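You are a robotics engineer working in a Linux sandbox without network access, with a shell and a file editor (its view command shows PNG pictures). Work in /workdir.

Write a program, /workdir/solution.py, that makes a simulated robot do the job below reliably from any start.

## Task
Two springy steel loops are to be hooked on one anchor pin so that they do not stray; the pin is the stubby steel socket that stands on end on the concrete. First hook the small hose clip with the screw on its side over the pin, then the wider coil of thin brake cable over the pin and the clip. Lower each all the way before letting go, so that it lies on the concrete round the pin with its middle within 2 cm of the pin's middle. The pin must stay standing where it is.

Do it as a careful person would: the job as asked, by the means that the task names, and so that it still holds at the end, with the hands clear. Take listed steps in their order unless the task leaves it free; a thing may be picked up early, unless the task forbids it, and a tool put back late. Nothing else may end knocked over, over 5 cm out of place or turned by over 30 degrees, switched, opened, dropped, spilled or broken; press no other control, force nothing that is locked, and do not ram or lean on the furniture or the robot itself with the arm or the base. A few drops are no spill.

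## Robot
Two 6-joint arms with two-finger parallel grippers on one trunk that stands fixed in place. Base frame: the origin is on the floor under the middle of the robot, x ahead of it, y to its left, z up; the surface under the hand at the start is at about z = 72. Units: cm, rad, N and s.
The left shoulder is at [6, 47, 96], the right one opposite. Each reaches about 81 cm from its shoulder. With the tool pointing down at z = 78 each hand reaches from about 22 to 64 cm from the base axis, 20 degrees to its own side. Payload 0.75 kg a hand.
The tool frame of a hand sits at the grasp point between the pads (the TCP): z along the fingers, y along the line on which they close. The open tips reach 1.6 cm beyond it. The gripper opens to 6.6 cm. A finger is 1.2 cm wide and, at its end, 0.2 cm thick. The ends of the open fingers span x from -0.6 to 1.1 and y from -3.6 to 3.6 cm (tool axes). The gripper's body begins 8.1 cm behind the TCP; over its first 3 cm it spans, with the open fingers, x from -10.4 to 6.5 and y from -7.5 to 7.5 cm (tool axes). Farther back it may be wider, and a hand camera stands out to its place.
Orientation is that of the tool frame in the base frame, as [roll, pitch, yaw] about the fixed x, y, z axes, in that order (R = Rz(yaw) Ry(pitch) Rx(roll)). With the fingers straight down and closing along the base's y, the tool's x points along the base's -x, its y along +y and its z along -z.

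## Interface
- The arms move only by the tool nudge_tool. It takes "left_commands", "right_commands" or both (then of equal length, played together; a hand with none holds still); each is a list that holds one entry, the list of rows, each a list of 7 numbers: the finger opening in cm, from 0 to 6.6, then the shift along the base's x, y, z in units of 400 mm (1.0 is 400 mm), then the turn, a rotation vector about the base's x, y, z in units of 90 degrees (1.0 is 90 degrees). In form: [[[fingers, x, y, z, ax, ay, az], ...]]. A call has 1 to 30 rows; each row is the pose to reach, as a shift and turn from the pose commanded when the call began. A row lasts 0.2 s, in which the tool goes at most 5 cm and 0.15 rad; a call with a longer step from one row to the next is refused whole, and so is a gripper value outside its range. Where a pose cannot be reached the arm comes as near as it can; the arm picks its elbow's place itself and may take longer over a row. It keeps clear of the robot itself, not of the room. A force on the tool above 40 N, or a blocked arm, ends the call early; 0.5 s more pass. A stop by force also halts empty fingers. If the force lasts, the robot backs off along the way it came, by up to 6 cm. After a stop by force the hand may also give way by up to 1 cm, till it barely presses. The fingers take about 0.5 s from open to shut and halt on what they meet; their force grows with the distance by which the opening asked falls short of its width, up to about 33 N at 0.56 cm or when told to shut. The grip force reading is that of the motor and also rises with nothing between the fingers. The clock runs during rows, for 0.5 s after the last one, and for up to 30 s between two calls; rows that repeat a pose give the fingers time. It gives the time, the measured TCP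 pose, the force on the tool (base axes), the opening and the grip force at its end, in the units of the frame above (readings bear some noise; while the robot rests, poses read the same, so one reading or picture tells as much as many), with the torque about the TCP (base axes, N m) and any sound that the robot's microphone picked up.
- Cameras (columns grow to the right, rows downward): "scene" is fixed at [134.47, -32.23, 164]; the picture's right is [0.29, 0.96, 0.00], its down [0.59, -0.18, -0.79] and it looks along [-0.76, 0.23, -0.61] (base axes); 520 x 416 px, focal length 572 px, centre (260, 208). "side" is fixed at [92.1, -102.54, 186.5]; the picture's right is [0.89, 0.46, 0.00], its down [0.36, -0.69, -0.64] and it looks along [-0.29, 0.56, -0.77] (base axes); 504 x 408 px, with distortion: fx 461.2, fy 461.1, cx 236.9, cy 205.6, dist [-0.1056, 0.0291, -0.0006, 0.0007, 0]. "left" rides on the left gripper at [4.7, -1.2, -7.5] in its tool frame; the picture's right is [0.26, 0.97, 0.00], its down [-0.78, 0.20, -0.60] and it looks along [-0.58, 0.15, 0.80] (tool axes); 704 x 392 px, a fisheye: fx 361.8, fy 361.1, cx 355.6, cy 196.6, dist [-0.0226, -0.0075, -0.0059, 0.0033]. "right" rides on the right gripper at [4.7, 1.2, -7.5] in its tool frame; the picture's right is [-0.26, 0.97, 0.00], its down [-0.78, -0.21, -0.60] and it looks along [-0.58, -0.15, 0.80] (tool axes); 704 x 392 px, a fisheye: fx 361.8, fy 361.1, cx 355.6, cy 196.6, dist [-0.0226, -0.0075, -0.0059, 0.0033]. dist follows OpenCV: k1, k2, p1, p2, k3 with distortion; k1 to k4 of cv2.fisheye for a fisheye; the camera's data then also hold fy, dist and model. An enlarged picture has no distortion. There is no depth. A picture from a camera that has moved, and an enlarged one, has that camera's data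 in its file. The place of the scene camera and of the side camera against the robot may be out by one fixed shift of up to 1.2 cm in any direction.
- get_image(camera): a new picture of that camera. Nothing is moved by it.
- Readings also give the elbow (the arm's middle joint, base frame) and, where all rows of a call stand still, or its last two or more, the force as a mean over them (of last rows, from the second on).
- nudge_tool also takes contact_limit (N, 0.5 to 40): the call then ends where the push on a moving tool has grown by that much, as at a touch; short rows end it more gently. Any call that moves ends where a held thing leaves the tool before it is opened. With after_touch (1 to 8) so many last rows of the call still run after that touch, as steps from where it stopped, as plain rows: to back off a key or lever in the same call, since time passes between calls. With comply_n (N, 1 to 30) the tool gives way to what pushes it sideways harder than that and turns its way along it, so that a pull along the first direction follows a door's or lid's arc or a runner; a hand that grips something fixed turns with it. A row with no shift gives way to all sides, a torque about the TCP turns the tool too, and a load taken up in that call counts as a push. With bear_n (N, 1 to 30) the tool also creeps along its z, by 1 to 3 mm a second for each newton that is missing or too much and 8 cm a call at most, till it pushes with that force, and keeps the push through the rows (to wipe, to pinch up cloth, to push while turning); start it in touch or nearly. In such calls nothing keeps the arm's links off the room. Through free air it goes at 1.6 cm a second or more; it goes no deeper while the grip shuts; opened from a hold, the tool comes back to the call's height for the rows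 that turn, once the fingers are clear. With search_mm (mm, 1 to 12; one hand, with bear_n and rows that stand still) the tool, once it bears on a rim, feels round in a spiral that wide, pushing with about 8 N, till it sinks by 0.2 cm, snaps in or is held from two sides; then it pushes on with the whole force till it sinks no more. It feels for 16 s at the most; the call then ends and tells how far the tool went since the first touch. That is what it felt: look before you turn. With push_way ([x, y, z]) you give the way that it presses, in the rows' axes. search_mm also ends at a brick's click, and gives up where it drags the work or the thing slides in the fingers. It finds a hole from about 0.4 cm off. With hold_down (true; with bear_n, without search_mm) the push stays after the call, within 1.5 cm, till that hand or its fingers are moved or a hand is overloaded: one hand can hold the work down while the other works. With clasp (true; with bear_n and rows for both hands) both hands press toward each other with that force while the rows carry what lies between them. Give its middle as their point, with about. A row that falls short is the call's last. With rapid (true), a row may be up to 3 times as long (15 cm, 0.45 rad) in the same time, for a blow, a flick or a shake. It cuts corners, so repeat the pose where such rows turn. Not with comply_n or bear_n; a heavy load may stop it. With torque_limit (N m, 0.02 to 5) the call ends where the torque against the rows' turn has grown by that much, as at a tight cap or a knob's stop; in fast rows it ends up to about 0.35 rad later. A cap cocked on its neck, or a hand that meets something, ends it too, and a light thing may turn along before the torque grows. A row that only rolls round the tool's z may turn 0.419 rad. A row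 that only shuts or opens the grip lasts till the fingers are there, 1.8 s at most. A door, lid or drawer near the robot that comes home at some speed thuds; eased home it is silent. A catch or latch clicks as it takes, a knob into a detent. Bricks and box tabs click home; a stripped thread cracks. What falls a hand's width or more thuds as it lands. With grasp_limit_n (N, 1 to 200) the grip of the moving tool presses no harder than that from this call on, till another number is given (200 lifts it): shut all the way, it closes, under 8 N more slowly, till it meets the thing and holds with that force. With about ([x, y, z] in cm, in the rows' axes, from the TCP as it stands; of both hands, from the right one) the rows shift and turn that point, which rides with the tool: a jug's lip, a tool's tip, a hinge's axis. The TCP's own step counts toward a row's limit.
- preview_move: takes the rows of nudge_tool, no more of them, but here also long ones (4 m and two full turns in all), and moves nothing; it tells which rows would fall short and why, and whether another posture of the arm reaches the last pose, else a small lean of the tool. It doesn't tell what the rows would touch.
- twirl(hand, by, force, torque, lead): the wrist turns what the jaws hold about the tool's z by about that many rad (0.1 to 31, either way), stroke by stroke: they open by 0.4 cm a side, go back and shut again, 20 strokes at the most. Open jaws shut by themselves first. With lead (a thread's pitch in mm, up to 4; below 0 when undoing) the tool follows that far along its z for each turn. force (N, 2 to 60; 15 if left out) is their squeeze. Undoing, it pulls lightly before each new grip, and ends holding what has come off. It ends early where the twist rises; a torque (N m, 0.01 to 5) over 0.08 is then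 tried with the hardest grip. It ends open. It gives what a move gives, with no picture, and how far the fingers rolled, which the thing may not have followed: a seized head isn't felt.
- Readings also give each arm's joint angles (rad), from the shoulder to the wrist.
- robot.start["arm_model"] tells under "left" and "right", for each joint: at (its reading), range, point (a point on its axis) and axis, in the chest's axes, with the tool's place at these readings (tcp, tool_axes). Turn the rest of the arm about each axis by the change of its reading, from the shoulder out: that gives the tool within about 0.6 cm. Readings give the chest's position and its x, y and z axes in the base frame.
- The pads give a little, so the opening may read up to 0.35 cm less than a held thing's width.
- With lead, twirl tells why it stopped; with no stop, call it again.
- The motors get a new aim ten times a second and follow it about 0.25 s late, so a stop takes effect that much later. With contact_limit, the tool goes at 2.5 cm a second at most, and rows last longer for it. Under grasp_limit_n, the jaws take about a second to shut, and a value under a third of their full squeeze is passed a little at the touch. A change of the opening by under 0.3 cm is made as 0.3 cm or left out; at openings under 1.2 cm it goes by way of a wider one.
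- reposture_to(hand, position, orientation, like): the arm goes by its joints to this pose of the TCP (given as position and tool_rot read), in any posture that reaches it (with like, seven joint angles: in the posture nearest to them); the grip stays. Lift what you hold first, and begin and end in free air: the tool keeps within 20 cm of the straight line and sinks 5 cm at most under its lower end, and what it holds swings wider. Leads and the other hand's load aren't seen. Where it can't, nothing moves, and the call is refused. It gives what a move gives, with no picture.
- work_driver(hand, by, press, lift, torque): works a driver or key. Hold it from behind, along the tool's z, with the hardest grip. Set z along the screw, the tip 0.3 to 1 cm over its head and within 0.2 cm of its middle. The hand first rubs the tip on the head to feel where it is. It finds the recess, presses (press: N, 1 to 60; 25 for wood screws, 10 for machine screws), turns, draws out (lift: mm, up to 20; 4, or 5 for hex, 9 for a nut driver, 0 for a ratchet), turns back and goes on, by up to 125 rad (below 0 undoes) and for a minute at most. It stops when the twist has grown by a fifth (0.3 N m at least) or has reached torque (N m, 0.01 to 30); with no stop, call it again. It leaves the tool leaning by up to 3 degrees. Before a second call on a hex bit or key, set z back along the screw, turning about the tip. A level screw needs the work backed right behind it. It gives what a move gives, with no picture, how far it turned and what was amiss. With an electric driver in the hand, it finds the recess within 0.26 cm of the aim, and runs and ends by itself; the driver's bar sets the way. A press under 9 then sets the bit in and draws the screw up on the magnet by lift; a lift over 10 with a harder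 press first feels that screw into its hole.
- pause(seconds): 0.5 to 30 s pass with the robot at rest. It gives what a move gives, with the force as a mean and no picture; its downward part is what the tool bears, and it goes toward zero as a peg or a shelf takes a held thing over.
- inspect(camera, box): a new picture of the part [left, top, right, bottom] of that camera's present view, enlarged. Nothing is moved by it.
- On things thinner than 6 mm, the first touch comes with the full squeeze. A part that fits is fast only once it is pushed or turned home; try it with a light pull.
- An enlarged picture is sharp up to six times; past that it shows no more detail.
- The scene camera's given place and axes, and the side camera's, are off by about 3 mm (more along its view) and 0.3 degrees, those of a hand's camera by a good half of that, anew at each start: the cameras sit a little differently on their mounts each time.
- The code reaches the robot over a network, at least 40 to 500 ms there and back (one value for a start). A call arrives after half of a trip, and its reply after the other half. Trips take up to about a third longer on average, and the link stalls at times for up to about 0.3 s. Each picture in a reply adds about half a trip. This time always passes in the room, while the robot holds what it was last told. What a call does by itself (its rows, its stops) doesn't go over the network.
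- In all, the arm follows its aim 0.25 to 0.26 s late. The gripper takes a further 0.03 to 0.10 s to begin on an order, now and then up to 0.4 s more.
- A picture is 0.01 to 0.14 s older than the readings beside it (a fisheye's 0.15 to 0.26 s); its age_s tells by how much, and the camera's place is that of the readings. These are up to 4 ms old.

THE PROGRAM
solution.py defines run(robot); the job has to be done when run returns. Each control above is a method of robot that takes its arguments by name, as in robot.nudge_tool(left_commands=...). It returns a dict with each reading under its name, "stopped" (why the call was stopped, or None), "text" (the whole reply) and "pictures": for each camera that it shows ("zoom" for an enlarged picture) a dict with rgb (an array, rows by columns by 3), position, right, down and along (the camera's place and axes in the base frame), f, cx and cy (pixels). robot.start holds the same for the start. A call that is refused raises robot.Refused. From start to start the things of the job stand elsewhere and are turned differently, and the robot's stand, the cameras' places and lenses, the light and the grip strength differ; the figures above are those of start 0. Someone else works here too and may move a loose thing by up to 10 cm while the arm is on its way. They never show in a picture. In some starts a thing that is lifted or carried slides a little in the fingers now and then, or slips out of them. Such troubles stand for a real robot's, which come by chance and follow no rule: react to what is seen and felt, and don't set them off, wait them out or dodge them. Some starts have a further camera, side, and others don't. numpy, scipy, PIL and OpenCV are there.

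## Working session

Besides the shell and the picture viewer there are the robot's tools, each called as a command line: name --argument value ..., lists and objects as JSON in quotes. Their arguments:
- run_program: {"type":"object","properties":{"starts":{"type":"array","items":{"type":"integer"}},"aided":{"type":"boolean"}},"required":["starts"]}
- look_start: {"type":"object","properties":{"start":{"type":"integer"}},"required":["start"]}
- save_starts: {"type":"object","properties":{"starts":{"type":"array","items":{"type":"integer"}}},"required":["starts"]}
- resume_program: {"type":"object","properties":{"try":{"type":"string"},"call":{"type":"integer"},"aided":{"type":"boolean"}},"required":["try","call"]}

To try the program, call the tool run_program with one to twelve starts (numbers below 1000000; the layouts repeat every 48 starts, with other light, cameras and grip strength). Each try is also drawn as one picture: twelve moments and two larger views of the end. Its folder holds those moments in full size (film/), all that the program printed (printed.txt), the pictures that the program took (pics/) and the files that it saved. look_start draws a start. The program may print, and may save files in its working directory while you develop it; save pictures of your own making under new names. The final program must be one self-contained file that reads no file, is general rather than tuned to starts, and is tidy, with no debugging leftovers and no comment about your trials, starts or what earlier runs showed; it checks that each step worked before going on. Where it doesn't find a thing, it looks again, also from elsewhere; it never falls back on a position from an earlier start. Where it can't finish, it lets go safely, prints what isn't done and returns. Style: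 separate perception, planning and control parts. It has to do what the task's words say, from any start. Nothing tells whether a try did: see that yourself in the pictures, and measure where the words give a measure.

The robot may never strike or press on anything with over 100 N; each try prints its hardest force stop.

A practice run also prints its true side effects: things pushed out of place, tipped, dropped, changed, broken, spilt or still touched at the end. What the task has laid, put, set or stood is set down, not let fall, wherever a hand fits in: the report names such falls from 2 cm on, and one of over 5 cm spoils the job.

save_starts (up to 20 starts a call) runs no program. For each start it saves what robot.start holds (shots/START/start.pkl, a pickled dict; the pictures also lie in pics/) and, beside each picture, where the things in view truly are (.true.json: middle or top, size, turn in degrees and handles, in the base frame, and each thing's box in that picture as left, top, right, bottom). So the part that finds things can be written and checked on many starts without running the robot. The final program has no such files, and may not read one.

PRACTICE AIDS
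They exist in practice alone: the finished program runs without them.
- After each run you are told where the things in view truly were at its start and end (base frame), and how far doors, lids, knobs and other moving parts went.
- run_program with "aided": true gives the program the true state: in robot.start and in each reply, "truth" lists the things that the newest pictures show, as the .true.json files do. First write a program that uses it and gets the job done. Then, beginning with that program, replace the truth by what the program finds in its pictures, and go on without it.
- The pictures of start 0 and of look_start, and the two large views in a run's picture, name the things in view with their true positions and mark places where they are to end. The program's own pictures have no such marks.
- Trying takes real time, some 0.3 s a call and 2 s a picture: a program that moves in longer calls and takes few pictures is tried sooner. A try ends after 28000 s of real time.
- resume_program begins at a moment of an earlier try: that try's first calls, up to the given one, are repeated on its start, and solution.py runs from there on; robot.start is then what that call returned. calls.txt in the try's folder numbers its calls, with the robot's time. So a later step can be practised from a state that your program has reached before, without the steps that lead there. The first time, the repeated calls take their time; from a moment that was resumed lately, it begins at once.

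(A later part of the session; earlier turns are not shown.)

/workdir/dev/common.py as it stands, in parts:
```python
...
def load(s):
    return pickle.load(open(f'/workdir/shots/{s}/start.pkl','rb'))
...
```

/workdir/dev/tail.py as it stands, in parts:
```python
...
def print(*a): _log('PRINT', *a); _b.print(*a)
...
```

run_program --starts '[21,26,32,20,4,6,42,33]' --aided true

```text
start 21: the program ran to its end; ended at 315 s after 168 calls; force stops 0; side effects: none; picture: runs/013_start21/film.png
truly, at the start (base frame, cm): hose clip middle [31.4, 24.6, 72.6], turned 39.0 degrees; concrete work stage top [60.0, 17.0, 72.0], turned -90.0 degrees; coiled brake cable middle [42.1, -6.7, 72.2], turned -57.0 degrees; 13 mm spanner middle [59.1, -24.0, 72.3], turned -177.0 degrees; pliers handle middle [61.8, -17.0, 72.6], turned to 0.0 degrees (shut 0.0, open 28.0); red pliers middle [62.3, -19.2, 72.6], turned 2.0 degrees; pliers handle middle [62.7, -11.4, 72.5], turned to 0.0 degrees (shut 0.0, open 28.0); black pliers middle [62.5, -12.5, 72.5], turned 10.0 degrees; socket middle [55.3, 7.3, 73.4], turned -90.0 degrees; screwdriver middle [65.8, 26.0, 72.8], turned -152.0 degrees; open tin middle [28.0, -44.0, 75.7], turned -90.0 degrees; 22 mm washer middle [71.2, 30.4, 72.1], turned -90.0 degrees; 15 mm spanner middle [74.6, 44.7, 72.4], turned 165.0 degrees; freewheel middle [74.8, -20.9, 73.9], turned -80.0 degrees; steel pin middle [67.9, 10.1, 72.3], turned -177.0 degrees; 10 mm spanner middle [73.0, 17.8, 72.3], turned 152.0 degrees
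truly, at the end (base frame, cm): hose clip middle [55.4, 6.6, 72.6], turned 24.0 degrees; concrete work stage top [60.0, 17.0, 72.0], turned -90.0 degrees; coiled brake cable middle [55.5, 6.1, 72.2], turned -12.0 degrees; open tin middle [28.0, -44.0, 75.7], turned -90.0 degrees; pedal middle [36.3, -59.1, 73.0], turned -10.0 degrees; pedal platform middle [36.0, -60.4, 73.0], turned to 0.0 degrees (shut 0.0, open 360.0); 13 mm spanner middle [59.1, -24.0, 72.3], turned -177.0 degrees; screwdriver middle [65.8, 26.0, 72.8], turned -152.0 degrees; red pliers middle [62.3, -19.2, 72.6], turned 2.0 degrees; socket middle [55.3, 7.3, 73.4], turned -90.0 degrees; pliers handle middle [61.8, -17.0, 72.6], turned to 0.0 degrees (shut 0.0, open 28.0); grease jar middle [67.6, -44.5, 77.3], turned -90.0 degrees; black pliers middle [62.5, -12.5, 72.5], turned 10.0 degrees; pliers handle middle [62.7, -11.4, 72.5], turned to 0.0 degrees (shut 0.0, open 28.0)
truly, parts that move: pliers handle turns from 0 (shut) to 28 (open) degrees: 0 at the start, 0 to 0 on the way, 0 at the end; pliers handle turns from 0 (shut) to 28 (open) degrees: 0 at the start, 0 to 0 on the way, 0 at the end; pedal platform turns from 0 (shut) to 360 (open) degrees: 0 at the start, 0 to 0 on the way, 0 at the end; pliers handle turns from 0 (shut) to 28 (open) degrees: 0 at the start, 0 to 0 on the way, 0 at the end
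Trying the hose clip again: the hose clip is not where it was
Trying the hose clip again: stopped in row 7 (left hand): the held thing left the tool; the commanded pose is now the measured one
Both loops lie round the pin.

start 26: the program ran to its end; ended at 644 s after 291 calls; force stops 2, the hardest at 40 N; side effects: none; picture: runs/013_start26/film.png
truly, at the start (base frame, cm): hose clip middle [29.9, 24.6, 72.6], turned -126.0 degrees; concrete work stage top [60.0, 17.0, 72.0], turned -90.0 degrees; coiled brake cable middle [44.9, -11.7, 72.2], turned -23.0 degrees; socket middle [54.7, 1.7, 73.4], turned -90.0 degrees; 13 mm spanner middle [59.1, -24.0, 72.3], turned -177.0 degrees; pliers handle middle [61.8, -17.0, 72.6], turned to 0.0 degrees (shut 0.0, open 28.0); pliers handle middle [62.7, -11.4, 72.5], turned to 0.0 degrees (shut 0.0, open 28.0); red pliers middle [62.3, -19.2, 72.6], turned 2.0 degrees; black pliers middle [62.5, -12.5, 72.5], turned 10.0 degrees; screwdriver middle [65.8, 26.1, 72.8], turned -152.0 degrees; open tin middle [28.0, -44.0, 75.7], turned -90.0 degrees; 22 mm washer middle [71.2, 30.4, 72.1], turned -90.0 degrees; freewheel middle [74.8, -20.9, 73.9], turned -80.0 degrees; steel pin middle [67.9, 10.1, 72.3], turned -177.0 degrees; 10 mm spanner middle [73.0, 17.8, 72.3], turned 152.0 degrees; crank dust cap middle [75.0, 20.0, 72.4], turned -90.0 degrees
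truly, at the end (base frame, cm): hose clip middle [32.1, 23.8, 72.6], turned -116.0 degrees; concrete work stage top [60.0, 17.0, 72.0], turned -90.0 degrees; coiled brake cable middle [44.9, -11.7, 72.2], turned -23.0 degrees; open tin middle [28.0, -44.0, 75.7], turned -90.0 degrees; pedal middle [36.3, -59.1, 73.0], turned -10.0 degrees; pedal platform middle [36.0, -60.4, 73.0], turned to 0.0 degrees (shut 0.0, open 360.0); 13 mm spanner middle [59.1, -24.0, 72.3], turned -177.0 degrees; screwdriver middle [65.8, 26.1, 72.8], turned -152.0 degrees; red pliers middle [62.3, -19.2, 72.6], turned 2.0 degrees; pliers handle middle [61.8, -17.0, 72.6], turned to 0.0 degrees (shut 0.0, open 28.0); grease jar middle [67.6, -44.5, 77.3], turned -90.0 degrees; black pliers middle [62.5, -12.5, 72.5], turned 10.0 degrees; socket middle [54.7, 1.7, 73.4], turned -90.0 degrees; 22 mm washer middle [71.2, 30.4, 72.1], turned -90.0 degrees; pliers handle middle [62.7, -11.4, 72.5], turned to 0.0 degrees (shut 0.0, open 28.0)
truly, parts that move: pliers handle turns from 0 (shut) to 28 (open) degrees: 0 at the start, 0 to 0 on the way, 0 at the end; pliers handle turns from 0 (shut) to 28 (open) degrees: 0 at the start, 0 to 0 on the way, 0 at the end; pedal platform turns from 0 (shut) to 360 (open) degrees: 0 at the start, 0 to 0 on the way, 0 at the end; pliers handle turns from 0 (shut) to 28 (open) degrees: 0 at the start, 0 to 0 on the way, 0 at the end
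Trying the hose clip again: the left hand stays 1.3 cm off its aim
Trying the hose clip again: the left hand stays 3.1 cm off its aim
Trying the hose clip again: the left hand stays 2.6 cm off its aim
Trying the hose clip again: the left hand stays 2.4 cm off its aim
Trying the hose clip again: the left hand stays 3.2 cm off its aim
Trying the hose clip again: stopped in row 2 (left hand): the force on the tool passed its limit at 40 N (the readings are from after the stop); the commanded pose is now the measured one
Trying the hose clip again: the hose clip is not where it was
Trying the hose clip again: the left hand stays 1.0 cm off its aim
Trying the hose clip again: stopped in row 7 (left hand): the held thing left the tool; the commanded pose is now the measured one
Trying the hose clip again: the left hand stays 0.8 cm off its aim
Trying the hose clip again: stopped in row 5 (left hand): the held thing left the tool; the commanded pose is now the measured one
Trying the hose clip again: the left hand stays 1.2 cm off its aim
Trying the hose clip again: the left hand stays 0.9 cm off its aim
Trying the hose clip again: the left hand stays 1.4 cm off its aim
Trying the hose clip again: stopped in row 6 (left hand): the held thing left the tool; the commanded pose is now the measured one
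Trying the hose clip again: the left hand stays 1.5 cm off its aim
Trying the hose clip again: the left hand stays 1.2 cm off its aim
Trying the hose clip again: the left hand stays 1.0 cm off its aim
Not done: too many attempts. Not hooked: hose clip and coil of brake cable.

start 32: the program ran to its end; ended at 280 s after 141 calls; force stops 0; side effects: none; picture: runs/013_start32/film.png
truly, at the start (base frame, cm): hose clip middle [55.9, 10.1, 72.6], turned 174.0 degrees; concrete work stage top [60.0, 12.0, 72.0], turned -90.0 degrees; coiled brake cable middle [39.1, -16.8, 72.2], turned -63.0 degrees; 13 mm spanner middle [59.1, -29.0, 72.3], turned -177.0 degrees; red pliers middle [62.3, -24.2, 72.6], turned 2.0 degrees; pliers handle middle [61.8, -22.0, 72.6], turned to 0.0 degrees (shut 0.0, open 28.0); black pliers middle [62.5, -17.5, 72.5], turned 10.0 degrees; socket middle [55.6, -1.6, 73.4], turned -90.0 degrees; pliers handle middle [62.7, -16.4, 72.5], turned to 0.0 degrees (shut 0.0, open 28.0); screwdriver middle [65.8, 21.0, 72.8], turned -152.0 degrees; open tin middle [28.0, -49.0, 75.7], turned -90.0 degrees; steel pin middle [67.9, 5.1, 72.3], turned -177.0 degrees; freewheel middle [74.8, -25.9, 73.9], turned -80.0 degrees; 10 mm spanner middle [73.0, 12.8, 72.3], turned 152.0 degrees; grease jar middle [67.6, -49.5, 77.3], turned -90.0 degrees; 22 mm washer middle [71.2, 25.4, 72.1], turned -90.0 degrees
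truly, at the end (base frame, cm): hose clip middle [55.7, -1.5, 72.6], turned 149.0 degrees; concrete work stage top [60.0, 12.0, 72.0], turned -90.0 degrees; coiled brake cable middle [56.3, -1.9, 72.2], turned 15.0 degrees; open tin middle [28.0, -49.0, 75.7], turned -90.0 degrees; 13 mm spanner middle [59.1, -29.0, 72.3], turned -177.0 degrees; pedal middle [36.3, -64.1, 73.0], turned -10.0 degrees; red pliers middle [62.3, -24.2, 72.6], turned 2.0 degrees; pliers handle middle [61.8, -22.0, 72.6], turned to 0.0 degrees (shut 0.0, open 28.0); pedal platform middle [36.0, -65.4, 73.0], turned to 0.0 degrees (shut 0.0, open 360.0); screwdriver middle [65.8, 21.0, 72.8], turned -152.0 degrees; black pliers middle [62.5, -17.5, 72.5], turned 10.0 degrees; pliers handle middle [62.7, -16.4, 72.5], turned to 0.0 degrees (shut 0.0, open 28.0); grease jar middle [67.6, -49.5, 77.3], turned -90.0 degrees; socket middle [55.6, -1.6, 73.4], turned -90.0 degrees
truly, parts that move: pliers handle turns from 0 (shut) to 28 (open) degrees: 0 at the start, 0 to 0 on the way, 0 at the end; pliers handle turns from 0 (shut) to 28 (open) degrees: 0 at the start, 0 to 0 on the way, 0 at the end; pedal platform turns from 0 (shut) to 360 (open) degrees: 0 at the start, 0 to 0 on the way, 0 at the end; pliers handle turns from 0 (shut) to 28 (open) degrees: 0 at the start, 0 to 0 on the way, 0 at the end
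Trying the hose clip again: the hose clip is not where it was
Both loops lie round the pin.

start 20: the program ran to its end; ended at 476 s after 277 calls; force stops 0; side effects: none; picture: runs/013_start20/film.png
truly, at the start (base frame, cm): hose clip middle [37.8, 9.2, 72.6], turned 74.0 degrees; concrete work stage top [65.0, 12.0, 72.0], turned -90.0 degrees; coiled brake cable middle [42.4, -4.7, 72.2], turned 54.0 degrees; socket middle [57.6, 2.3, 73.4], turned -90.0 degrees; screwdriver middle [70.8, 21.0, 72.8], turned -152.0 degrees; steel pin middle [72.9, 5.1, 72.3], turned -177.0 degrees; 22 mm washer middle [76.2, 25.4, 72.1], turned -90.0 degrees; 10 mm spanner middle [78.0, 12.8, 72.3], turned 152.0 degrees; pliers handle middle [67.7, -16.4, 72.5], turned to 0.0 degrees (shut 0.0, open 28.0); 13 mm spanner middle [64.1, -29.0, 72.3], turned -177.0 degrees
truly, at the end (base frame, cm): hose clip middle [58.2, 1.5, 72.6], turned 20.0 degrees; concrete work stage top [65.0, 12.0, 72.0], turned -90.0 degrees; coiled brake cable middle [57.9, 1.4, 72.2], turned -68.0 degrees; open tin middle [33.0, -49.0, 75.7], turned -90.0 degrees; pedal middle [41.3, -64.1, 73.0], turned -10.0 degrees; 13 mm spanner middle [64.1, -29.0, 72.3], turned -177.0 degrees; pedal platform middle [41.0, -65.4, 73.0], turned to 0.0 degrees (shut 0.0, open 360.0); red pliers middle [67.3, -24.2, 72.6], turned 2.0 degrees; pliers handle middle [66.8, -22.0, 72.6], turned to 0.0 degrees (shut 0.0, open 28.0); screwdriver middle [70.8, 21.0, 72.8], turned -152.0 degrees
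truly, parts that move: pliers handle turns from 0 (shut) to 28 (open) degrees: 0 at the start, 0 to 0 on the way, 0 at the end; pedal platform turns from 0 (shut) to 360 (open) degrees: 0 at the start, 0 to 0 on the way, 0 at the end; pliers handle turns from 0 (shut) to 28 (open) degrees: 0 at the start, 0 to 0 on the way, 0 at the end; pliers handle turns from 0 (shut) to 28 (open) degrees: 0 at the start, 0 to 0 on the way, 0 at the end
Trying the coil of brake cable again: stopped in row 6 (left hand): the held thing left the tool; the commanded pose is now the measured one
Trying the coil of brake cable again: the fingers missed the coil of brake cable
Both loops lie round the pin.

start 4: the program ran to its end; ended at 614 s after 349 calls; force stops 0; side effects: none; picture: runs/013_start4/film.png
truly, at the start (base frame, cm): hose clip middle [41.6, 5.0, 72.6], turned 26.0 degrees; concrete work stage top [65.0, 12.0, 72.0], turned -90.0 degrees; coiled brake cable middle [42.9, -20.5, 72.2], turned -9.0 degrees; socket middle [53.1, 8.6, 73.4], turned -90.0 degrees; 13 mm spanner middle [64.1, -29.0, 72.3], turned -177.0 degrees; open tin middle [33.0, -49.0, 75.7], turned -90.0 degrees; red pliers middle [67.3, -24.2, 72.6], turned 2.0 degrees; pliers handle middle [66.8, -22.0, 72.6], turned to 0.0 degrees (shut 0.0, open 28.0); black pliers middle [67.5, -17.5, 72.5], turned 10.0 degrees; pliers handle middle [67.7, -16.4, 72.5], turned to 0.0 degrees (shut 0.0, open 28.0); screwdriver middle [70.8, 21.0, 72.8], turned -152.0 degrees; grease jar middle [72.6, -49.5, 77.3], turned -90.0 degrees; freewheel middle [79.8, -25.9, 73.9], turned -80.0 degrees; pedal middle [41.3, -64.1, 73.0], turned -10.0 degrees; steel pin middle [72.9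, 5.1, 72.3], turned -177.0 degrees; claw hammer middle [79.0, -37.0, 73.2], turned -35.0 degrees
truly, at the end (base frame, cm): hose clip middle [53.8, 7.8, 72.6], turned 69.0 degrees; concrete work stage top [65.0, 12.0, 72.0], turned -90.0 degrees; coiled brake cable middle [54.2, 7.6, 72.2], turned 138.0 degrees; open tin middle [33.0, -49.0, 75.7], turned -90.0 degrees; pedal middle [41.3, -64.1, 73.0], turned -10.0 degrees; socket middle [53.0, 8.1, 73.4], turned -89.0 degrees; 13 mm spanner middle [64.1, -29.0, 72.3], turned -177.0 degrees; pedal platform middle [41.0, -65.4, 73.0], turned to 0.0 degrees (shut 0.0, open 360.0); red pliers middle [67.3, -24.2, 72.6], turned 2.0 degrees; pliers handle middle [66.8, -22.0, 72.6], turned to 0.0 degrees (shut 0.0, open 28.0); screwdriver middle [70.8, 21.0, 72.8], turned -152.0 degrees
truly, parts that move: pliers handle turns from 0 (shut) to 28 (open) degrees: 0 at the start, 0 to 0 on the way, 0 at the end; pliers handle turns from 0 (shut) to 28 (open) degrees: 0 at the start, 0 to 0 on the way, 0 at the end; pedal platform turns from 0 (shut) to 360 (open) degrees: 0 at the start, 0 to 0 on the way, 0 at the end; pliers handle turns from 0 (shut) to 28 (open) degrees: 0 at the start, 0 to 0 on the way, 0 at the end
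Trying the coil of brake cable again: the coil of brake cable is held up on its way down
Trying the coil of brake cable again: the fingers missed the coil of brake cable
Both loops lie round the pin.

start 6: the program ran to its end; ended at 392 s after 219 calls; force stops 0; side effects: none; picture: runs/013_start6/film.png
truly, at the start (base frame, cm): hose clip middle [46.1, 21.8, 72.6], turned 1.0 degrees; concrete work stage top [60.0, 12.0, 72.0], turned -90.0 degrees; coiled brake cable middle [41.0, -14.1, 72.2], turned 113.0 degrees; socket middle [57.4, 8.5, 73.4], turned -90.0 degrees; screwdriver middle [65.8, 21.0, 72.8], turned -152.0 degrees; 22 mm washer middle [71.2, 25.4, 72.1], turned -90.0 degrees; steel pin middle [67.9, 5.1, 72.3], turned -177.0 degrees; pliers handle middle [62.7, -16.4, 72.5], turned to 0.0 degrees (shut 0.0, open 28.0); 13 mm spanner middle [59.1, -29.0, 72.3], turned -177.0 degrees; pliers handle middle [61.8, -22.0, 72.6], turned to 0.0 degrees (shut 0.0, open 28.0); black pliers middle [62.5, -17.5, 72.5], turned 10.0 degrees; 10 mm spanner middle [73.0, 12.8, 72.3], turned 152.0 degrees; red pliers middle [62.3, -24.2, 72.6], turned 2.0 degrees; crank dust cap middle [75.0, 15.0, 72.4], turned -90.0 degrees; open tin middle [28.0, -49.0, 75.7], turned -90.0 degrees; crank dust cap middle [74.2, 8.4, 72.4], turned -90.0 degrees
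truly, at the end (base frame, cm): hose clip middle [57.9, 8.4, 72.6], turned 65.0 degrees; concrete work stage top [60.0, 12.0, 72.0], turned -90.0 degrees; coiled brake cable middle [58.5, 7.7, 72.2], turned -166.0 degrees; open tin middle [28.0, -49.0, 75.7], turned -90.0 degrees; 13 mm spanner middle [59.1, -29.0, 72.3], turned -177.0 degrees; pedal middle [36.3, -64.1, 73.0], turned -10.0 degrees; red pliers middle [62.3, -24.2, 72.6], turned 2.0 degrees; pliers handle middle [61.8, -22.0, 72.6], turned to 0.0 degrees (shut 0.0, open 28.0); pedal platform middle [36.0, -65.4, 73.0], turned to 0.0 degrees (shut 0.0, open 360.0); screwdriver middle [65.8, 21.0, 72.8], turned -152.0 degrees; socket middle [57.4, 8.5, 73.4], turned -90.0 degrees; black pliers middle [62.5, -17.5, 72.5], turned 10.0 degrees; pliers handle middle [62.7, -16.4, 72.5], turned to 0.0 degrees (shut 0.0, open 28.0); grease jar middle [67.6, -49.5, 77.3], turned -90.0 degrees
truly, parts that move: pliers handle turns from 0 (shut) to 28 (open) degrees: 0 at the start, 0 to 0 on the way, 0 at the end; pliers handle turns from 0 (shut) to 28 (open) degrees: 0 at the start, 0 to 0 on the way, 0 at the end; pedal platform turns from 0 (shut) to 360 (open) degrees: 0 at the start, 0 to 0 on the way, 0 at the end; pliers handle turns from 0 (shut) to 28 (open) degrees: 0 at the start, 0 to 0 on the way, 0 at the end
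Trying the coil of brake cable again: stopped in row 6 (right hand): the held thing left the tool; the commanded pose is now the measured one
Trying the coil of brake cable again: stopped in row 6 (right hand): the held thing left the tool; the commanded pose is now the measured one
Trying the coil of brake cable again: stopped in row 14 (left hand): the held thing left the tool; the commanded pose is now the measured one
Both loops lie round the pin.

start 42: the program ran to its end; ended at 453 s after 258 calls; force stops 0; side effects: none; picture: runs/013_start42/film.png
truly, at the start (base frame, cm): hose clip middle [56.8, 9.9, 72.6], turned 105.0 degrees; concrete work stage top [65.0, 12.0, 72.0], turned -90.0 degrees; coiled brake cable middle [49.4, -18.9, 72.2], turned -55.0 degrees; socket middle [53.8, 4.5, 73.4], turned -90.0 degrees; open tin middle [33.0, -49.0, 75.7], turned -90.0 degrees; 13 mm spanner middle [64.1, -29.0, 72.3], turned -177.0 degrees; pliers handle middle [66.8, -22.0, 72.6], turned to 0.0 degrees (shut 0.0, open 28.0); red pliers middle [67.3, -24.2, 72.6], turned 2.0 degrees; pliers handle middle [67.7, -16.4, 72.5], turned to 0.0 degrees (shut 0.0, open 28.0); black pliers middle [67.5, -17.5, 72.5], turned 10.0 degrees; screwdriver middle [70.8, 21.0, 72.8], turned -152.0 degrees
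truly, at the end (base frame, cm): hose clip middle [53.9, 4.0, 72.6], turned 44.0 degrees; concrete work stage top [65.0, 12.0, 72.0], turned -90.0 degrees; coiled brake cable middle [54.3, 3.8, 72.2], turned 78.0 degrees; open tin middle [33.0, -49.0, 75.7], turned -90.0 degrees; pedal middle [41.3, -64.1, 73.0], turned -10.0 degrees; 13 mm spanner middle [64.1, -29.0, 72.3], turned -177.0 degrees; pedal platform middle [41.0, -65.4, 73.0], turned to 0.0 degrees (shut 0.0, open 360.0); socket middle [53.8, 4.5, 73.4], turned -90.0 degrees; red pliers middle [67.3, -24.2, 72.6], turned 2.0 degrees; pliers handle middle [66.8, -22.0, 72.6], turned to 0.0 degrees (shut 0.0, open 28.0); screwdriver middle [70.8, 21.0, 72.8], turned -152.0 degrees
truly, parts that move: pliers handle turns from 0 (shut) to 28 (open) degrees: 0 at the start, 0 to 0 on the way, 0 at the end; pliers handle turns from 0 (shut) to 28 (open) degrees: 0 at the start, 0 to 0 on the way, 0 at the end; pedal platform turns from 0 (shut) to 360 (open) degrees: 0 at the start, 0 to 0 on the way, 0 at the end; pliers handle turns from 0 (shut) to 28 (open) degrees: 0 at the start, 0 to 0 on the way, 0 at the end
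Trying the hose clip again: the hose clip is not where it was
Trying the coil of brake cable again: stopped in row 6 (right hand): the held thing left the tool; the commanded pose is now the measured one
Trying the coil of brake cable again: stopped in row 8 (left hand): the held thing left the tool; the commanded pose is now the measured one
Both loops lie round the pin.

start 33: the program ran to its end; ended at 240 s after 134 calls; force stops 0; side effects: none; picture: runs/013_start33/film.png
truly, at the start (base frame, cm): hose clip middle [51.8, 18.2, 72.6], turned -25.0 degrees; concrete work stage top [60.0, 12.0, 72.0], turned -90.0 degrees; coiled brake cable middle [37.4, -26.1, 72.2], turned 121.0 degrees; socket middle [33.6, 5.8, 73.4], turned -90.0 degrees; 13 mm spanner middle [59.1, -29.0, 72.3], turned -177.0 degrees; pliers handle middle [61.8, -22.0, 72.6], turned to 0.0 degrees (shut 0.0, open 28.0); red pliers middle [62.3, -24.2, 72.6], turned 2.0 degrees; pliers handle middle [62.7, -16.4, 72.5], turned to 0.0 degrees (shut 0.0, open 28.0); black pliers middle [62.5, -17.5, 72.5], turned 10.0 degrees; open tin middle [28.0, -49.0, 75.7], turned -90.0 degrees; screwdriver middle [65.8, 21.0, 72.8], turned -152.0 degrees; freewheel middle [74.8, -25.9, 73.9], turned -80.0 degrees; steel pin middle [67.9, 5.1, 72.3], turned -177.0 degrees
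truly, at the end (base frame, cm): hose clip middle [33.7, 5.3, 72.6], turned 10.0 degrees; concrete work stage top [60.0, 12.0, 72.0], turned -90.0 degrees; coiled brake cable middle [34.0, 5.3, 72.2], turned -112.0 degrees; open tin middle [28.0, -49.0, 75.7], turned -90.0 degrees; socket middle [33.6, 5.8, 73.4], turned -90.0 degrees; 13 mm spanner middle [59.1, -29.0, 72.3], turned -177.0 degrees; pedal middle [36.3, -64.1, 73.0], turned -10.0 degrees; red pliers middle [62.3, -24.2, 72.6], turned 2.0 degrees; pliers handle middle [61.8, -22.0, 72.6], turned to 0.0 degrees (shut 0.0, open 28.0); pedal platform middle [36.0, -65.4, 73.0], turned to 0.0 degrees (shut 0.0, open 360.0); screwdriver middle [65.8, 21.0, 72.8], turned -152.0 degrees; black pliers middle [62.5, -17.5, 72.5], turned 10.0 degrees; pliers handle middle [62.7, -16.4, 72.5], turned to 0.0 degrees (shut 0.0, open 28.0); grease jar middle [67.6, -49.5, 77.3], turned -90.0 degrees
truly, parts that move: pliers handle turns from 0 (shut) to 28 (open) degrees: 0 at the start, 0 to 0 on the way, 0 at the end; pliers handle turns from 0 (shut) to 28 (open) degrees: 0 at the start, 0 to 0 on the way, 0 at the end; pedal platform turns from 0 (shut) to 360 (open) degrees: 0 at the start, 0 to 0 on the way, 0 at the end; pliers handle turns from 0 (shut) to 28 (open) degrees: 0 at the start, 0 to 0 on the way, 0 at the end
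Both loops lie round the pin.
```

```bash
cd /workdir; sed -n 1,150p runs/013_start26/notes.txt | cut -c1-190 | sed 's/coil of brake cable/coil/g' | grep -v "g \[.*\] 8 ->" | sed -n 20,125p
```

```text
 20 > survey
 21 l to [49.88  5.74 80.78] err [-0.15 -0.1  -0.3 ] [ 0.3  0.  -0.1] q [0.76 1.43 0.49] F [-14.8, 10.6, 4.9] w 6.6 
 22 l to [54.4   1.6  78.78] err [0.04 0.25 0.02] [ 0.2 -0.   0.1] q [1.02 0.96 0.71] F [-20.5, 12.8, 6.1] w 6.6 
 23   find pin g [54.59  0.87 72.  ] 1.4 -> [0.88] [0.17 0.14 0.11] [-2.  0.] true err [ 0.01 -0.68  0.1 ] tilt 0 
 24 l to [54.44  1.85 81.44] err [ 0.09 -0.07  0.01] [ 0.2  0.1 -0.2] q [0.98 0.95 0.76] F [-2.3, 1.2, -8.1] w 6.6 
 24 > pick
 25 TEXT left hand out of reach, approached as far as the arm can: row 15 (row 15: joint 6 at its end (1 is at the shoulder); short by 0.4 cm and 0.017 rad)
 25 l to [26.69 27.11 81.78] err [ 1.49 -1.21  0.36] [-0.5 -0.2 -1.8] q [0.05 2.73 0.32] F [9.5, -5.7, -8.3] w 6.6 
 26 TEXT left hand out of reach, approached as far as the arm can: row 5 (row 5: joint 6 at its end (1 is at the shoulder); short by 0.7 cm and 0.017 rad)
 26 l to [26.69 27.11 77.98] err [ 1.62 -1.45  1.08] [-1.2  0.4 -2.6] q [0.22 2.72 0.48] F [2.5, -5.1, 9.0] w 6.6 
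 27   find hose clip g [30.61 23.34 72.  ] 1.5 -> [0.77] [-1.31  0.9  -0.42] [ 3. -3.] true err [-0.57 -0.38 -0.42] tilt 0 
 28 l to [28.76 24.77 76.96] err [ 1.51 -1.19  0.78] [-1.   0.8 -2.4] q [0.31 2.61 0.46] F [-6.1, 6.5, 6.6] w 6.6 
 29 l to [28.76 24.77 76.96] err [ 1.24 -0.86  0.53] [-0.2  1.3 -2.4] q [0.32 2.62 0.45] F [6.2, -2.0, 6.4] w 6.6 
 30 l to [28.76 24.77 76.96] err [ 1.03 -0.72  0.27] [ 0.1  1.8 -2.9] q [0.32 2.62 0.45] F [5.5, -2.5, 7.0] w 6.6 
 30 > back_out
 31 l to [29.79 24.05 80.46] err [ 0.13 -0.42 -0.43] [ 1.   2.7 -2.8] q [0.18 2.58 0.26] F [-1.9, 2.6, -10.1] w 6.6 
 31 PRINT Trying the hose clip again: the left hand stays 1.3 cm off its aim
 31 > look_closely pin  
 32 l to [49.18  3.91 81.31] err [ 0.24 -0.78 -0.96] [ 0.7  3.8 -2.4] q [1.   0.81 1.13] F [-11.9, 13.3, 2.9] w 6.6 
 33   find pin g [54.59  0.87 72.  ] 2 -> [0.9] [ 0.3  -0.14  0.16] [-3.  1.] true err [ 0.13 -0.95  0.16] tilt 0 
 33 > look_closely hose clip  
 34 l to [27.85 23.54 83.07] err [ 0.49 -0.44  0.25] [-0.4  3.5 -0.9] q [0.35 1.93 1.16] F [11.2, -9.8, -6.4] w 6.6 
 35   find hose clip g [29.31 24.24 72.  ] 2 -> [0.03, 0.01] [-1.87 -2.45  0.82] [-4. 15.] true err [ -0.91 -11.45   0.8 ] tilt 0 P
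 35   find hose clip g [29.31 24.24 72.  ] 2 -> [0.03, 0.02] [-2.05 -1.53  0.46] [3. 1.] true err [ -1.01 -10.68   0.46] tilt 0 
 36 l to [24.9  23.71 96.76] err [ 0.69 -0.61  0.23] [-0.3  3.2 -1.3] q [0.07 1.81 1.55] F [0.5, 1.1, -9.5] w 6.6 
 37 > look_closely hose clip  
 38 l to [28.2  31.11 83.07] err [ 0.25 -0.64  0.66] [-1.3  2.5 -0.9] q [0.21 2.14 1.07] F [2.4, -3.5, 6.2] w 6.6 
 39   find hose clip g [29.48 32.09 72.  ] 2 -> [0.85] [-0.42  0.39 -0.57] [-1. -2.] true err [ 0.74 -0.93 -0.57] tilt 0 P
 39   find hose clip g [29.48 32.09 72.  ] 2 -> [0.85] [-0.43  0.39 -0.57] [-1. -2.] true err [ 0.74 -0.93 -0.57] tilt 0 
 39 PLAN hose clip left pin [54.52  0.85 72.  ] lean 35.0 yaws [-33. -68.] aside -0.0 open 6.6 lift 0.0 off [0. 0. 0.] cost 5.9 screw 118.0
 39 > survey
 40 l to [50.34  6.15 80.8 ] err [ 0.13 -1.31  0.59] [ 0.1  2.1 -3.1] q [0.79 1.31 0.58] F [-15.0, 11.8, 4.9] w 6.6 
 41 l to [54.26  1.47 78.8 ] err [ 0.43 -1.4   1.25] [ 0.2  2.2 -3.2] q [1.08 0.76 0.84] F [-16.6, 12.6, 4.2] w 6.6 
 42 l to [54.26  1.47 78.8 ] err [ 0.41 -1.63  1.83] [-0.5  1.2 -3.2] q [1.07 0.79 0.82] F [28.2, -22.3, -6.6] w 6.6 
 43 l to [54.26  1.47 78.8 ] err [ 0.72 -1.55  2.57] [-0.7  0.7 -2.9] q [1.06 0.78 0.82] F [28.4, -22.4, -6.4] w 6.6 
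 43 > back_out
 43 PRINT Trying the hose clip again: the left hand stays 3.1 cm off its aim
 43 > look_closely pin  
 44 l to [49.11  3.89 81.31] err [ 0.5  -1.4   2.91] [-2.4  1.  -2.8] q [0.92 0.86 1.09] F [23.3, -20.9, -4.1] w 6.6 
 45   find pin g [54.52  0.85 72.  ] 2 -> [0.9] [ 0.53 -0.13  0.33] [-3.  1.] true err [ 0.28 -0.95  0.33] tilt 0 
 45 > look_closely hose clip  
 46 l to [27.54 31.18 83.07] err [ 0.29 -0.78  1.82] [-3.3  0.4 -1.2] q [0.14 2.18 1.05] F [5.5, -4.7, -6.1] w 6.6 
 47   find hose clip g [28.83 32.15 72.  ] 2 -> [0.84] [ 0.21  0.32 -0.46] [-1. -2.] true err [ 0.72 -0.94 -0.46] tilt 0 P
 47   find hose clip g [28.83 32.15 72.  ] 2 -> [0.84] [ 0.21  0.32 -0.46] [-1. -2.] true err [ 0.73 -0.94 -0.46] tilt 0 
 47 PLAN hose clip left pin [54.49  0.92 72.  ] lean 35.0 yaws [-33. -12.] aside -0.0 open 6.6 lift 0.0 off [0. 0. 0.] cost 6.1 screw 118.0
 47 > survey
 48 l to [49.97  5.8  80.8 ] err [ 0.07 -1.29  2.8 ] [-1.9  0.3 -3.4] q [0.73 1.34 0.57] F [-12.2, 16.2, 2.9] w 6.6 
 49 l to [53.83  1.06 78.8 ] err [ 0.03 -1.57  1.92] [-1.4  0.8 -3.6] q [1.04 0.82 0.8 ] F [-18.8, 24.0, 3.2] w 6.6 
 50 l to [53.83  1.06 78.8 ] err [-0.14 -1.57  1.3 ] [-1.3  1.1 -3.9] q [1.05 0.83 0.79] F [8.1, -8.4, 2.6] w 6.6 
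 51 l to [53.83  1.06 78.8 ] err [-0.01 -1.78  1.86] [-1.6  0.9 -4. ] q [1.05 0.81 0.8 ] F [22.3, -26.6, -7.6] w 6.6 
 51 > back_out
 51 PRINT Trying the hose clip again: the left hand stays 2.6 cm off its aim
 51 > look_closely pin  
 52 l to [49.09  3.97 81.31] err [-0.13 -0.96  1.38] [-0.8  2.2 -2.5] q [0.93 0.89 1.08] F [-0.8, 0.5, -6.8] w 6.6 
 53   find pin g [54.49  0.92 72.  ] 2 -> [0.89] [ 0.56 -0.19  0.28] [-3.  1.] true err [ 0.29 -0.95  0.28] tilt 0 
 53 > look_closely hose clip  
 54 l to [27.5  31.13 83.07] err [-0.34 -0.37  1.19] [-2.4  0.7 -1.6] q [0.15 2.21 1.04] F [10.4, -8.1, -6.9] w 6.6 
 55   find hose clip g [28.79 32.1  72.  ] 2 -> [0.87] [ 0.31  0.3  -0.46] [-1. -2.] true err [ 0.78 -1.02 -0.46] tilt 0 P
 55   find hose clip g [28.79 32.1  72.  ] 2 -> [0.87] [ 0.3   0.3  -0.46] [-1. -2.] true err [ 0.78 -1.02 -0.46] tilt 0 
 55 PLAN hose clip left pin [54.57  0.9  72.  ] lean 32.0 yaws [-33. -36.] aside -0.0 open 6.6 lift 0.0 off [0. 0. 0.] cost 10.9 screw 118.0
 55 > survey
 56 l to [50.21  5.94 80.81] err [-0.39 -1.33  1.88] [-1.5  0.8 -3.8] q [0.72 1.36 0.5 ] F [-13.6, 14.3, 2.7] w 6.6 
 57 l to [54.09  1.24 78.81] err [-0.3  -1.38  1.11] [-0.8  1.5 -3.3] q [1.01 0.9  0.7 ] F [-20.0, 20.8, 3.2] w 6.6 
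 58 l to [54.09  1.24 78.81] err [-0.24 -1.63  1.82] [-1.6  1.  -3.7] q [1.   0.9  0.69] F [22.6, -22.5, -6.9] w 6.6 
 59 l to [54.09  1.24 78.81] err [-0.17 -1.55  1.83] [-1.7  0.9 -3.7] q [1.   0.9  0.69] F [23.4, -23.2, -6.2] w 6.6 
 59 > back_out
 59 PRINT Trying the hose clip again: the left hand stays 2.4 cm off its aim
 59 > look_closely pin  
 60 l to [49.16  3.94 81.31] err [-0.25 -1.07  1.64] [-1.4  1.5 -2.5] q [0.91 0.91 1.06] F [20.5, -21.1, -5.4] w 6.6 
 61   find pin g [54.57  0.9  72.  ] 2 -> [0.89] [ 0.41 -0.15  0.27] [-3.  1.] true err [ 0.21 -0.93  0.26] tilt 0 
 61 > look_closely hose clip  
 62 l to [27.53 31.08 83.07] err [-0.79  0.07  0.83] [-2.   0.7 -1.2] q [0.15 2.23 1.02] F [10.2, -7.7, -3.8] w 6.6 
 63   find hose clip g [28.82 32.05 72.  ] 2 -> [0.59] [ 0.3   0.44 -0.3 ] [-17.  -6.] true err [ 0.64 -0.98 -0.33] tilt 0 P
 63 PLAN hose clip left RELAY [36.  0. 72.] lean 35.0 yaws [-32.   7.] aside -0.0 open 6.6 lift 0.7 off [0. 0. 0.] cost 4.5 screw 118.0
 63 > pick
 64 TEXT left hand out of reach, approached as far as the arm can: row 9 (row 9: the arm can't take that pose from this posture; short by 0.5 cm and 0.087 rad)
 64 l to [25.31 34.88 81.8 ] err [-0.5  -0.91  1.01] [ 3.3  8.7 -3.6] q [-0.23  2.84  0.11] F [8.8, -10.4, -3.0] w 6.6 
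 65 TEXT left hand out of reach, approached as far as the arm can: row 5 (row 5: the arm can't take that pose from this posture; short by 0.8 cm and 0.035 rad)
 65 l to [25.31 34.88 78.  ] err [-1.69 -0.54  2.58] [ 6.6 14.6 -5. ] q [-0.12  2.82  0.14] F [4.3, 2.8, 5.3] w 6.6 
 66   find hose clip g [29.12 32.48 72.67] 1.5 -> [0.84, 0.36] [-0.09  0.22 -0.57] [-1. -2.] true err [ 0.72 -0.72  0.09] tilt 0 P
 67 l to [28.46 33.06 77.49] err [-1.58 -0.56  2.4 ] [ 7.1 14.8 -4.9] q [0.01 2.69 0.14] F [-1.7, 4.1, 5.4] w 6.6 
 68 l to [28.46 33.06 77.49] err [-2.25 -0.36  2.15] [ 7.1 15.9 -5.2] q [0.01 2.7  0.14] F [4.0, -0.5, 3.1] w 6.6 
 69 l to [28.46 33.06 77.49] err [-2.53 -0.23  2.01] [ 7.8 16.1 -5.6] q [0.01 2.71 0.14] F [3.9, -1.5, 3.1] w 6.6 
 69 > back_out
 70 l to [25.93 32.83 80.61] err [-1.53 -0.31  1.39] [ 6.6 13.4 -4.3] q [-0.03  2.54  0.6 ] F [-0.7, 2.2, -12.0] w 6.6 
 70 PRINT Trying the hose clip again: the left hand stays 3.2 cm off its aim
 70 > look_closely pin  
 71 STOPPED stopped in row 18 (left hand): the force on the tool passed its limit at 40 N (the readings are from after the stop); the commanded pose is now the measured one
 71 TEXT left hand out of reach, approached as far as the arm can: row 17 (row 17: joint 2 at its end (1 is at the shoulder); short by 1.6 cm and 0.0 rad)
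 71 l to [49.08  3.97 81.31] err [-1.13 -0.9   4.6 ] [ 6.1 10.9 -4.1] q [1.17 0.28 1.64] F [-8.9, 8.5, 2.7] w 6.6 ADRIFT
 72 l to [49.08  3.97 81.31] err [-1.37  1.29 -1.24] [ 0.4  0.6 -0.1] q [0.85 1.12 0.92] F [19.8, -19.2, -5.1] w 6.6 ADRIFT
 73   find pin g [54.48  0.92 72.  ] 2 -> [0.9] [ 0.37 -0.23  0.25] [-2.  1.] true err [ 0.09 -0.99  0.24] tilt 0 
 73 > look_closely hose clip  
 74 l to [27.76 31.71 83.07] err [-0.53  0.8   0.5 ] [ 0.5 -0.1 -0.4] q [0.15 2.24 1.02] F [9.9, -8.8, -6.2] w 6.6 
 75   find hose clip g [29.03 32.71 72.  ] 2 -> [0.82] [ 0.02 -0.27 -0.46] [-1. -2.] true err [ 0.74 -0.99 -0.46] tilt 0 P
 75   find hose clip g [29.03 32.71 72.  ] 2 -> [0.82] [ 0.02 -0.27 -0.46] [-1. -2.] true err [ 0.74 -0.99 -0.46] tilt 0 
 75 PLAN hose clip left pin [54.52  0.83 72.  ] lean 35.0 yaws [-89. -76.] aside -0.0 open 6.6 lift 0.0 off [0. 0. 0.] cost 13.5 screw 118.0
 75 > survey
 76 l to [50.51  6.2  80.8 ] err [ 0.27 -0.75 -0.85] [-0.5  3.3  0.3] q [0.86 1.23 0.73] F [-17.2, 10.9, 5.3] w 6.6 
 77 l to [54.35  1.48 78.8 ] err [ 0.87 -1.39 -0.44] [-0.9  2.6  0.2] q [1.17 0.65 0.9 ] F [-25.1, 20.3, 4.7] w 6.6 
 78 l to [54.35  1.48 78.8 ] err [ 0.9  -1.52  0.31] [-1.6  2.   0.2] q [1.15 0.68 0.89] F [29.3, -22.5, -6.6] w 6.6 
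 79 l to [54.35  1.48 78.8 ] err [ 1.05 -1.66  0.9 ] [-1.8  1.5  0.1] q [1.15 0.67 0.89] F [31.3, -22.8, -7.5] w 6.6 
 79 > back_out
 80 STOPPED stopped in row 2 (left hand): the force on the tool passed its limit at 40 N (the readings are from after the stop); the commanded pose is now the measured one
 80 TEXT left hand out of reach, approached as far as the arm can: row 1 (row 1: joint 2 at its end (1 is at the shoulder); short by 0.9 cm and 0.017 rad)
 80 l to [55.4  -0.18 80.47] err [ 1.35 -1.73  6.22] [-3.9 -1.7  0.1] q [1.18 0.39 1.04] F [-20.1, 14.6, 1.6] w 6.6 ADRIFT
```

View /workdir/runs/013_start26/film.png

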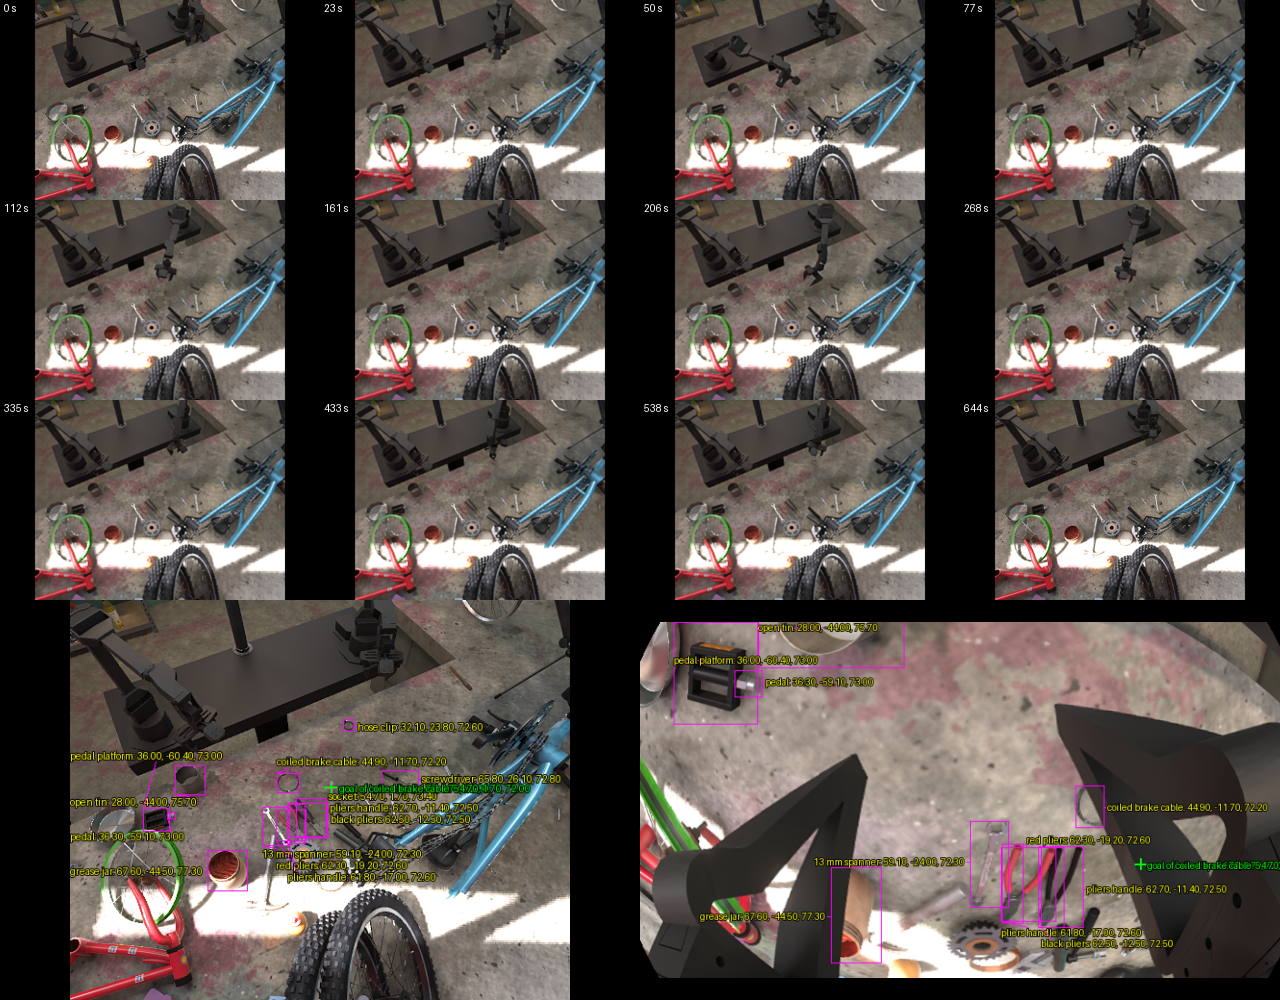

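```bash
cd /workdir; python - <<'EOF'
import pickle,numpy as np
np.set_printoptions(precision=3,suppress=True,linewidth=200)
s=pickle.load(open('shots/26/start.pkl','rb'))
m=s['arm_model']['left']
for k in ('at','range','point','axis','tcp','tool_axes'): print(k,np.array(m[k]))
EOF
ls runs/013_start26 | head; sed -n 22,32p runs/013_start26/calls.txt | cut -c1-250; grep -h "TEXT" runs/0{09,10,11,12,13}_*/notes.txt | cut -c1-170 | sed 's/^ *[0-9]* //; s/row [0-9]*//g; s/short by.*//' | sort | uniq -c
```

```text
at [ 0.464  0.213  0.     1.455 -0.002  1.485  0.463]
range [[-3.054  3.054]
 [-1.815  1.222]
 [ 0.     0.   ]
 [ 0.035  3.107]
 [-3.054  3.054]
 [-1.833  2.199]
 [-3.054  3.054]]
point [[ 6.   47.   -4.8 ]
 [ 6.   47.    0.  ]
 [ 6.   47.    0.  ]
 [16.89 41.55 28.06]
 [34.69 32.65 26.11]
 [43.59 28.19 25.14]
 [43.49 28.26 14.67]]
axis [[ 0.     0.    -1.   ]
 [ 0.448  0.894  0.   ]
 [ 0.     0.     0.   ]
 [ 0.448  0.894  0.   ]
 [-0.89   0.445  0.097]
 [ 0.448  0.894  0.002]
 [ 0.01  -0.007  1.   ]]
tcp [43.4  28.33  5.17]
tool_axes [[-1.     0.001  0.009]
 [ 0.001  1.     0.007]
 [-0.009  0.007 -1.   ]]
calls.txt
film
film.png
fit001.jpg
fit002.jpg
fit003.jpg
fit004.jpg
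fit005.jpg
fit006.jpg
fit007.jpg
22 64.0 s nudge_tool
23 64.2 s inspect
24 67.0 s nudge_tool
25 70.8 s nudge_tool
26 72.5 s nudge_tool
27 72.6 s inspect
28 75.7 s nudge_tool
29 77.2 s nudge_tool
30 78.6 s nudge_tool
31 80.3 s nudge_tool
32 84.0 s nudge_tool
      2 TEXT left hand out of reach, approached as far as the arm can:  (: joint 2 at its end (1 is at the shoulder); 
      2 TEXT left hand out of reach, approached as far as the arm can:  (: joint 6 at its end (1 is at the shoulder); 
      2 TEXT left hand out of reach, approached as far as the arm can:  (: the arm can't take that pose from this posture; 
      1 TEXT right hand out of reach, approached as far as the arm can:  (: the arm would meet the robot's body; 
```

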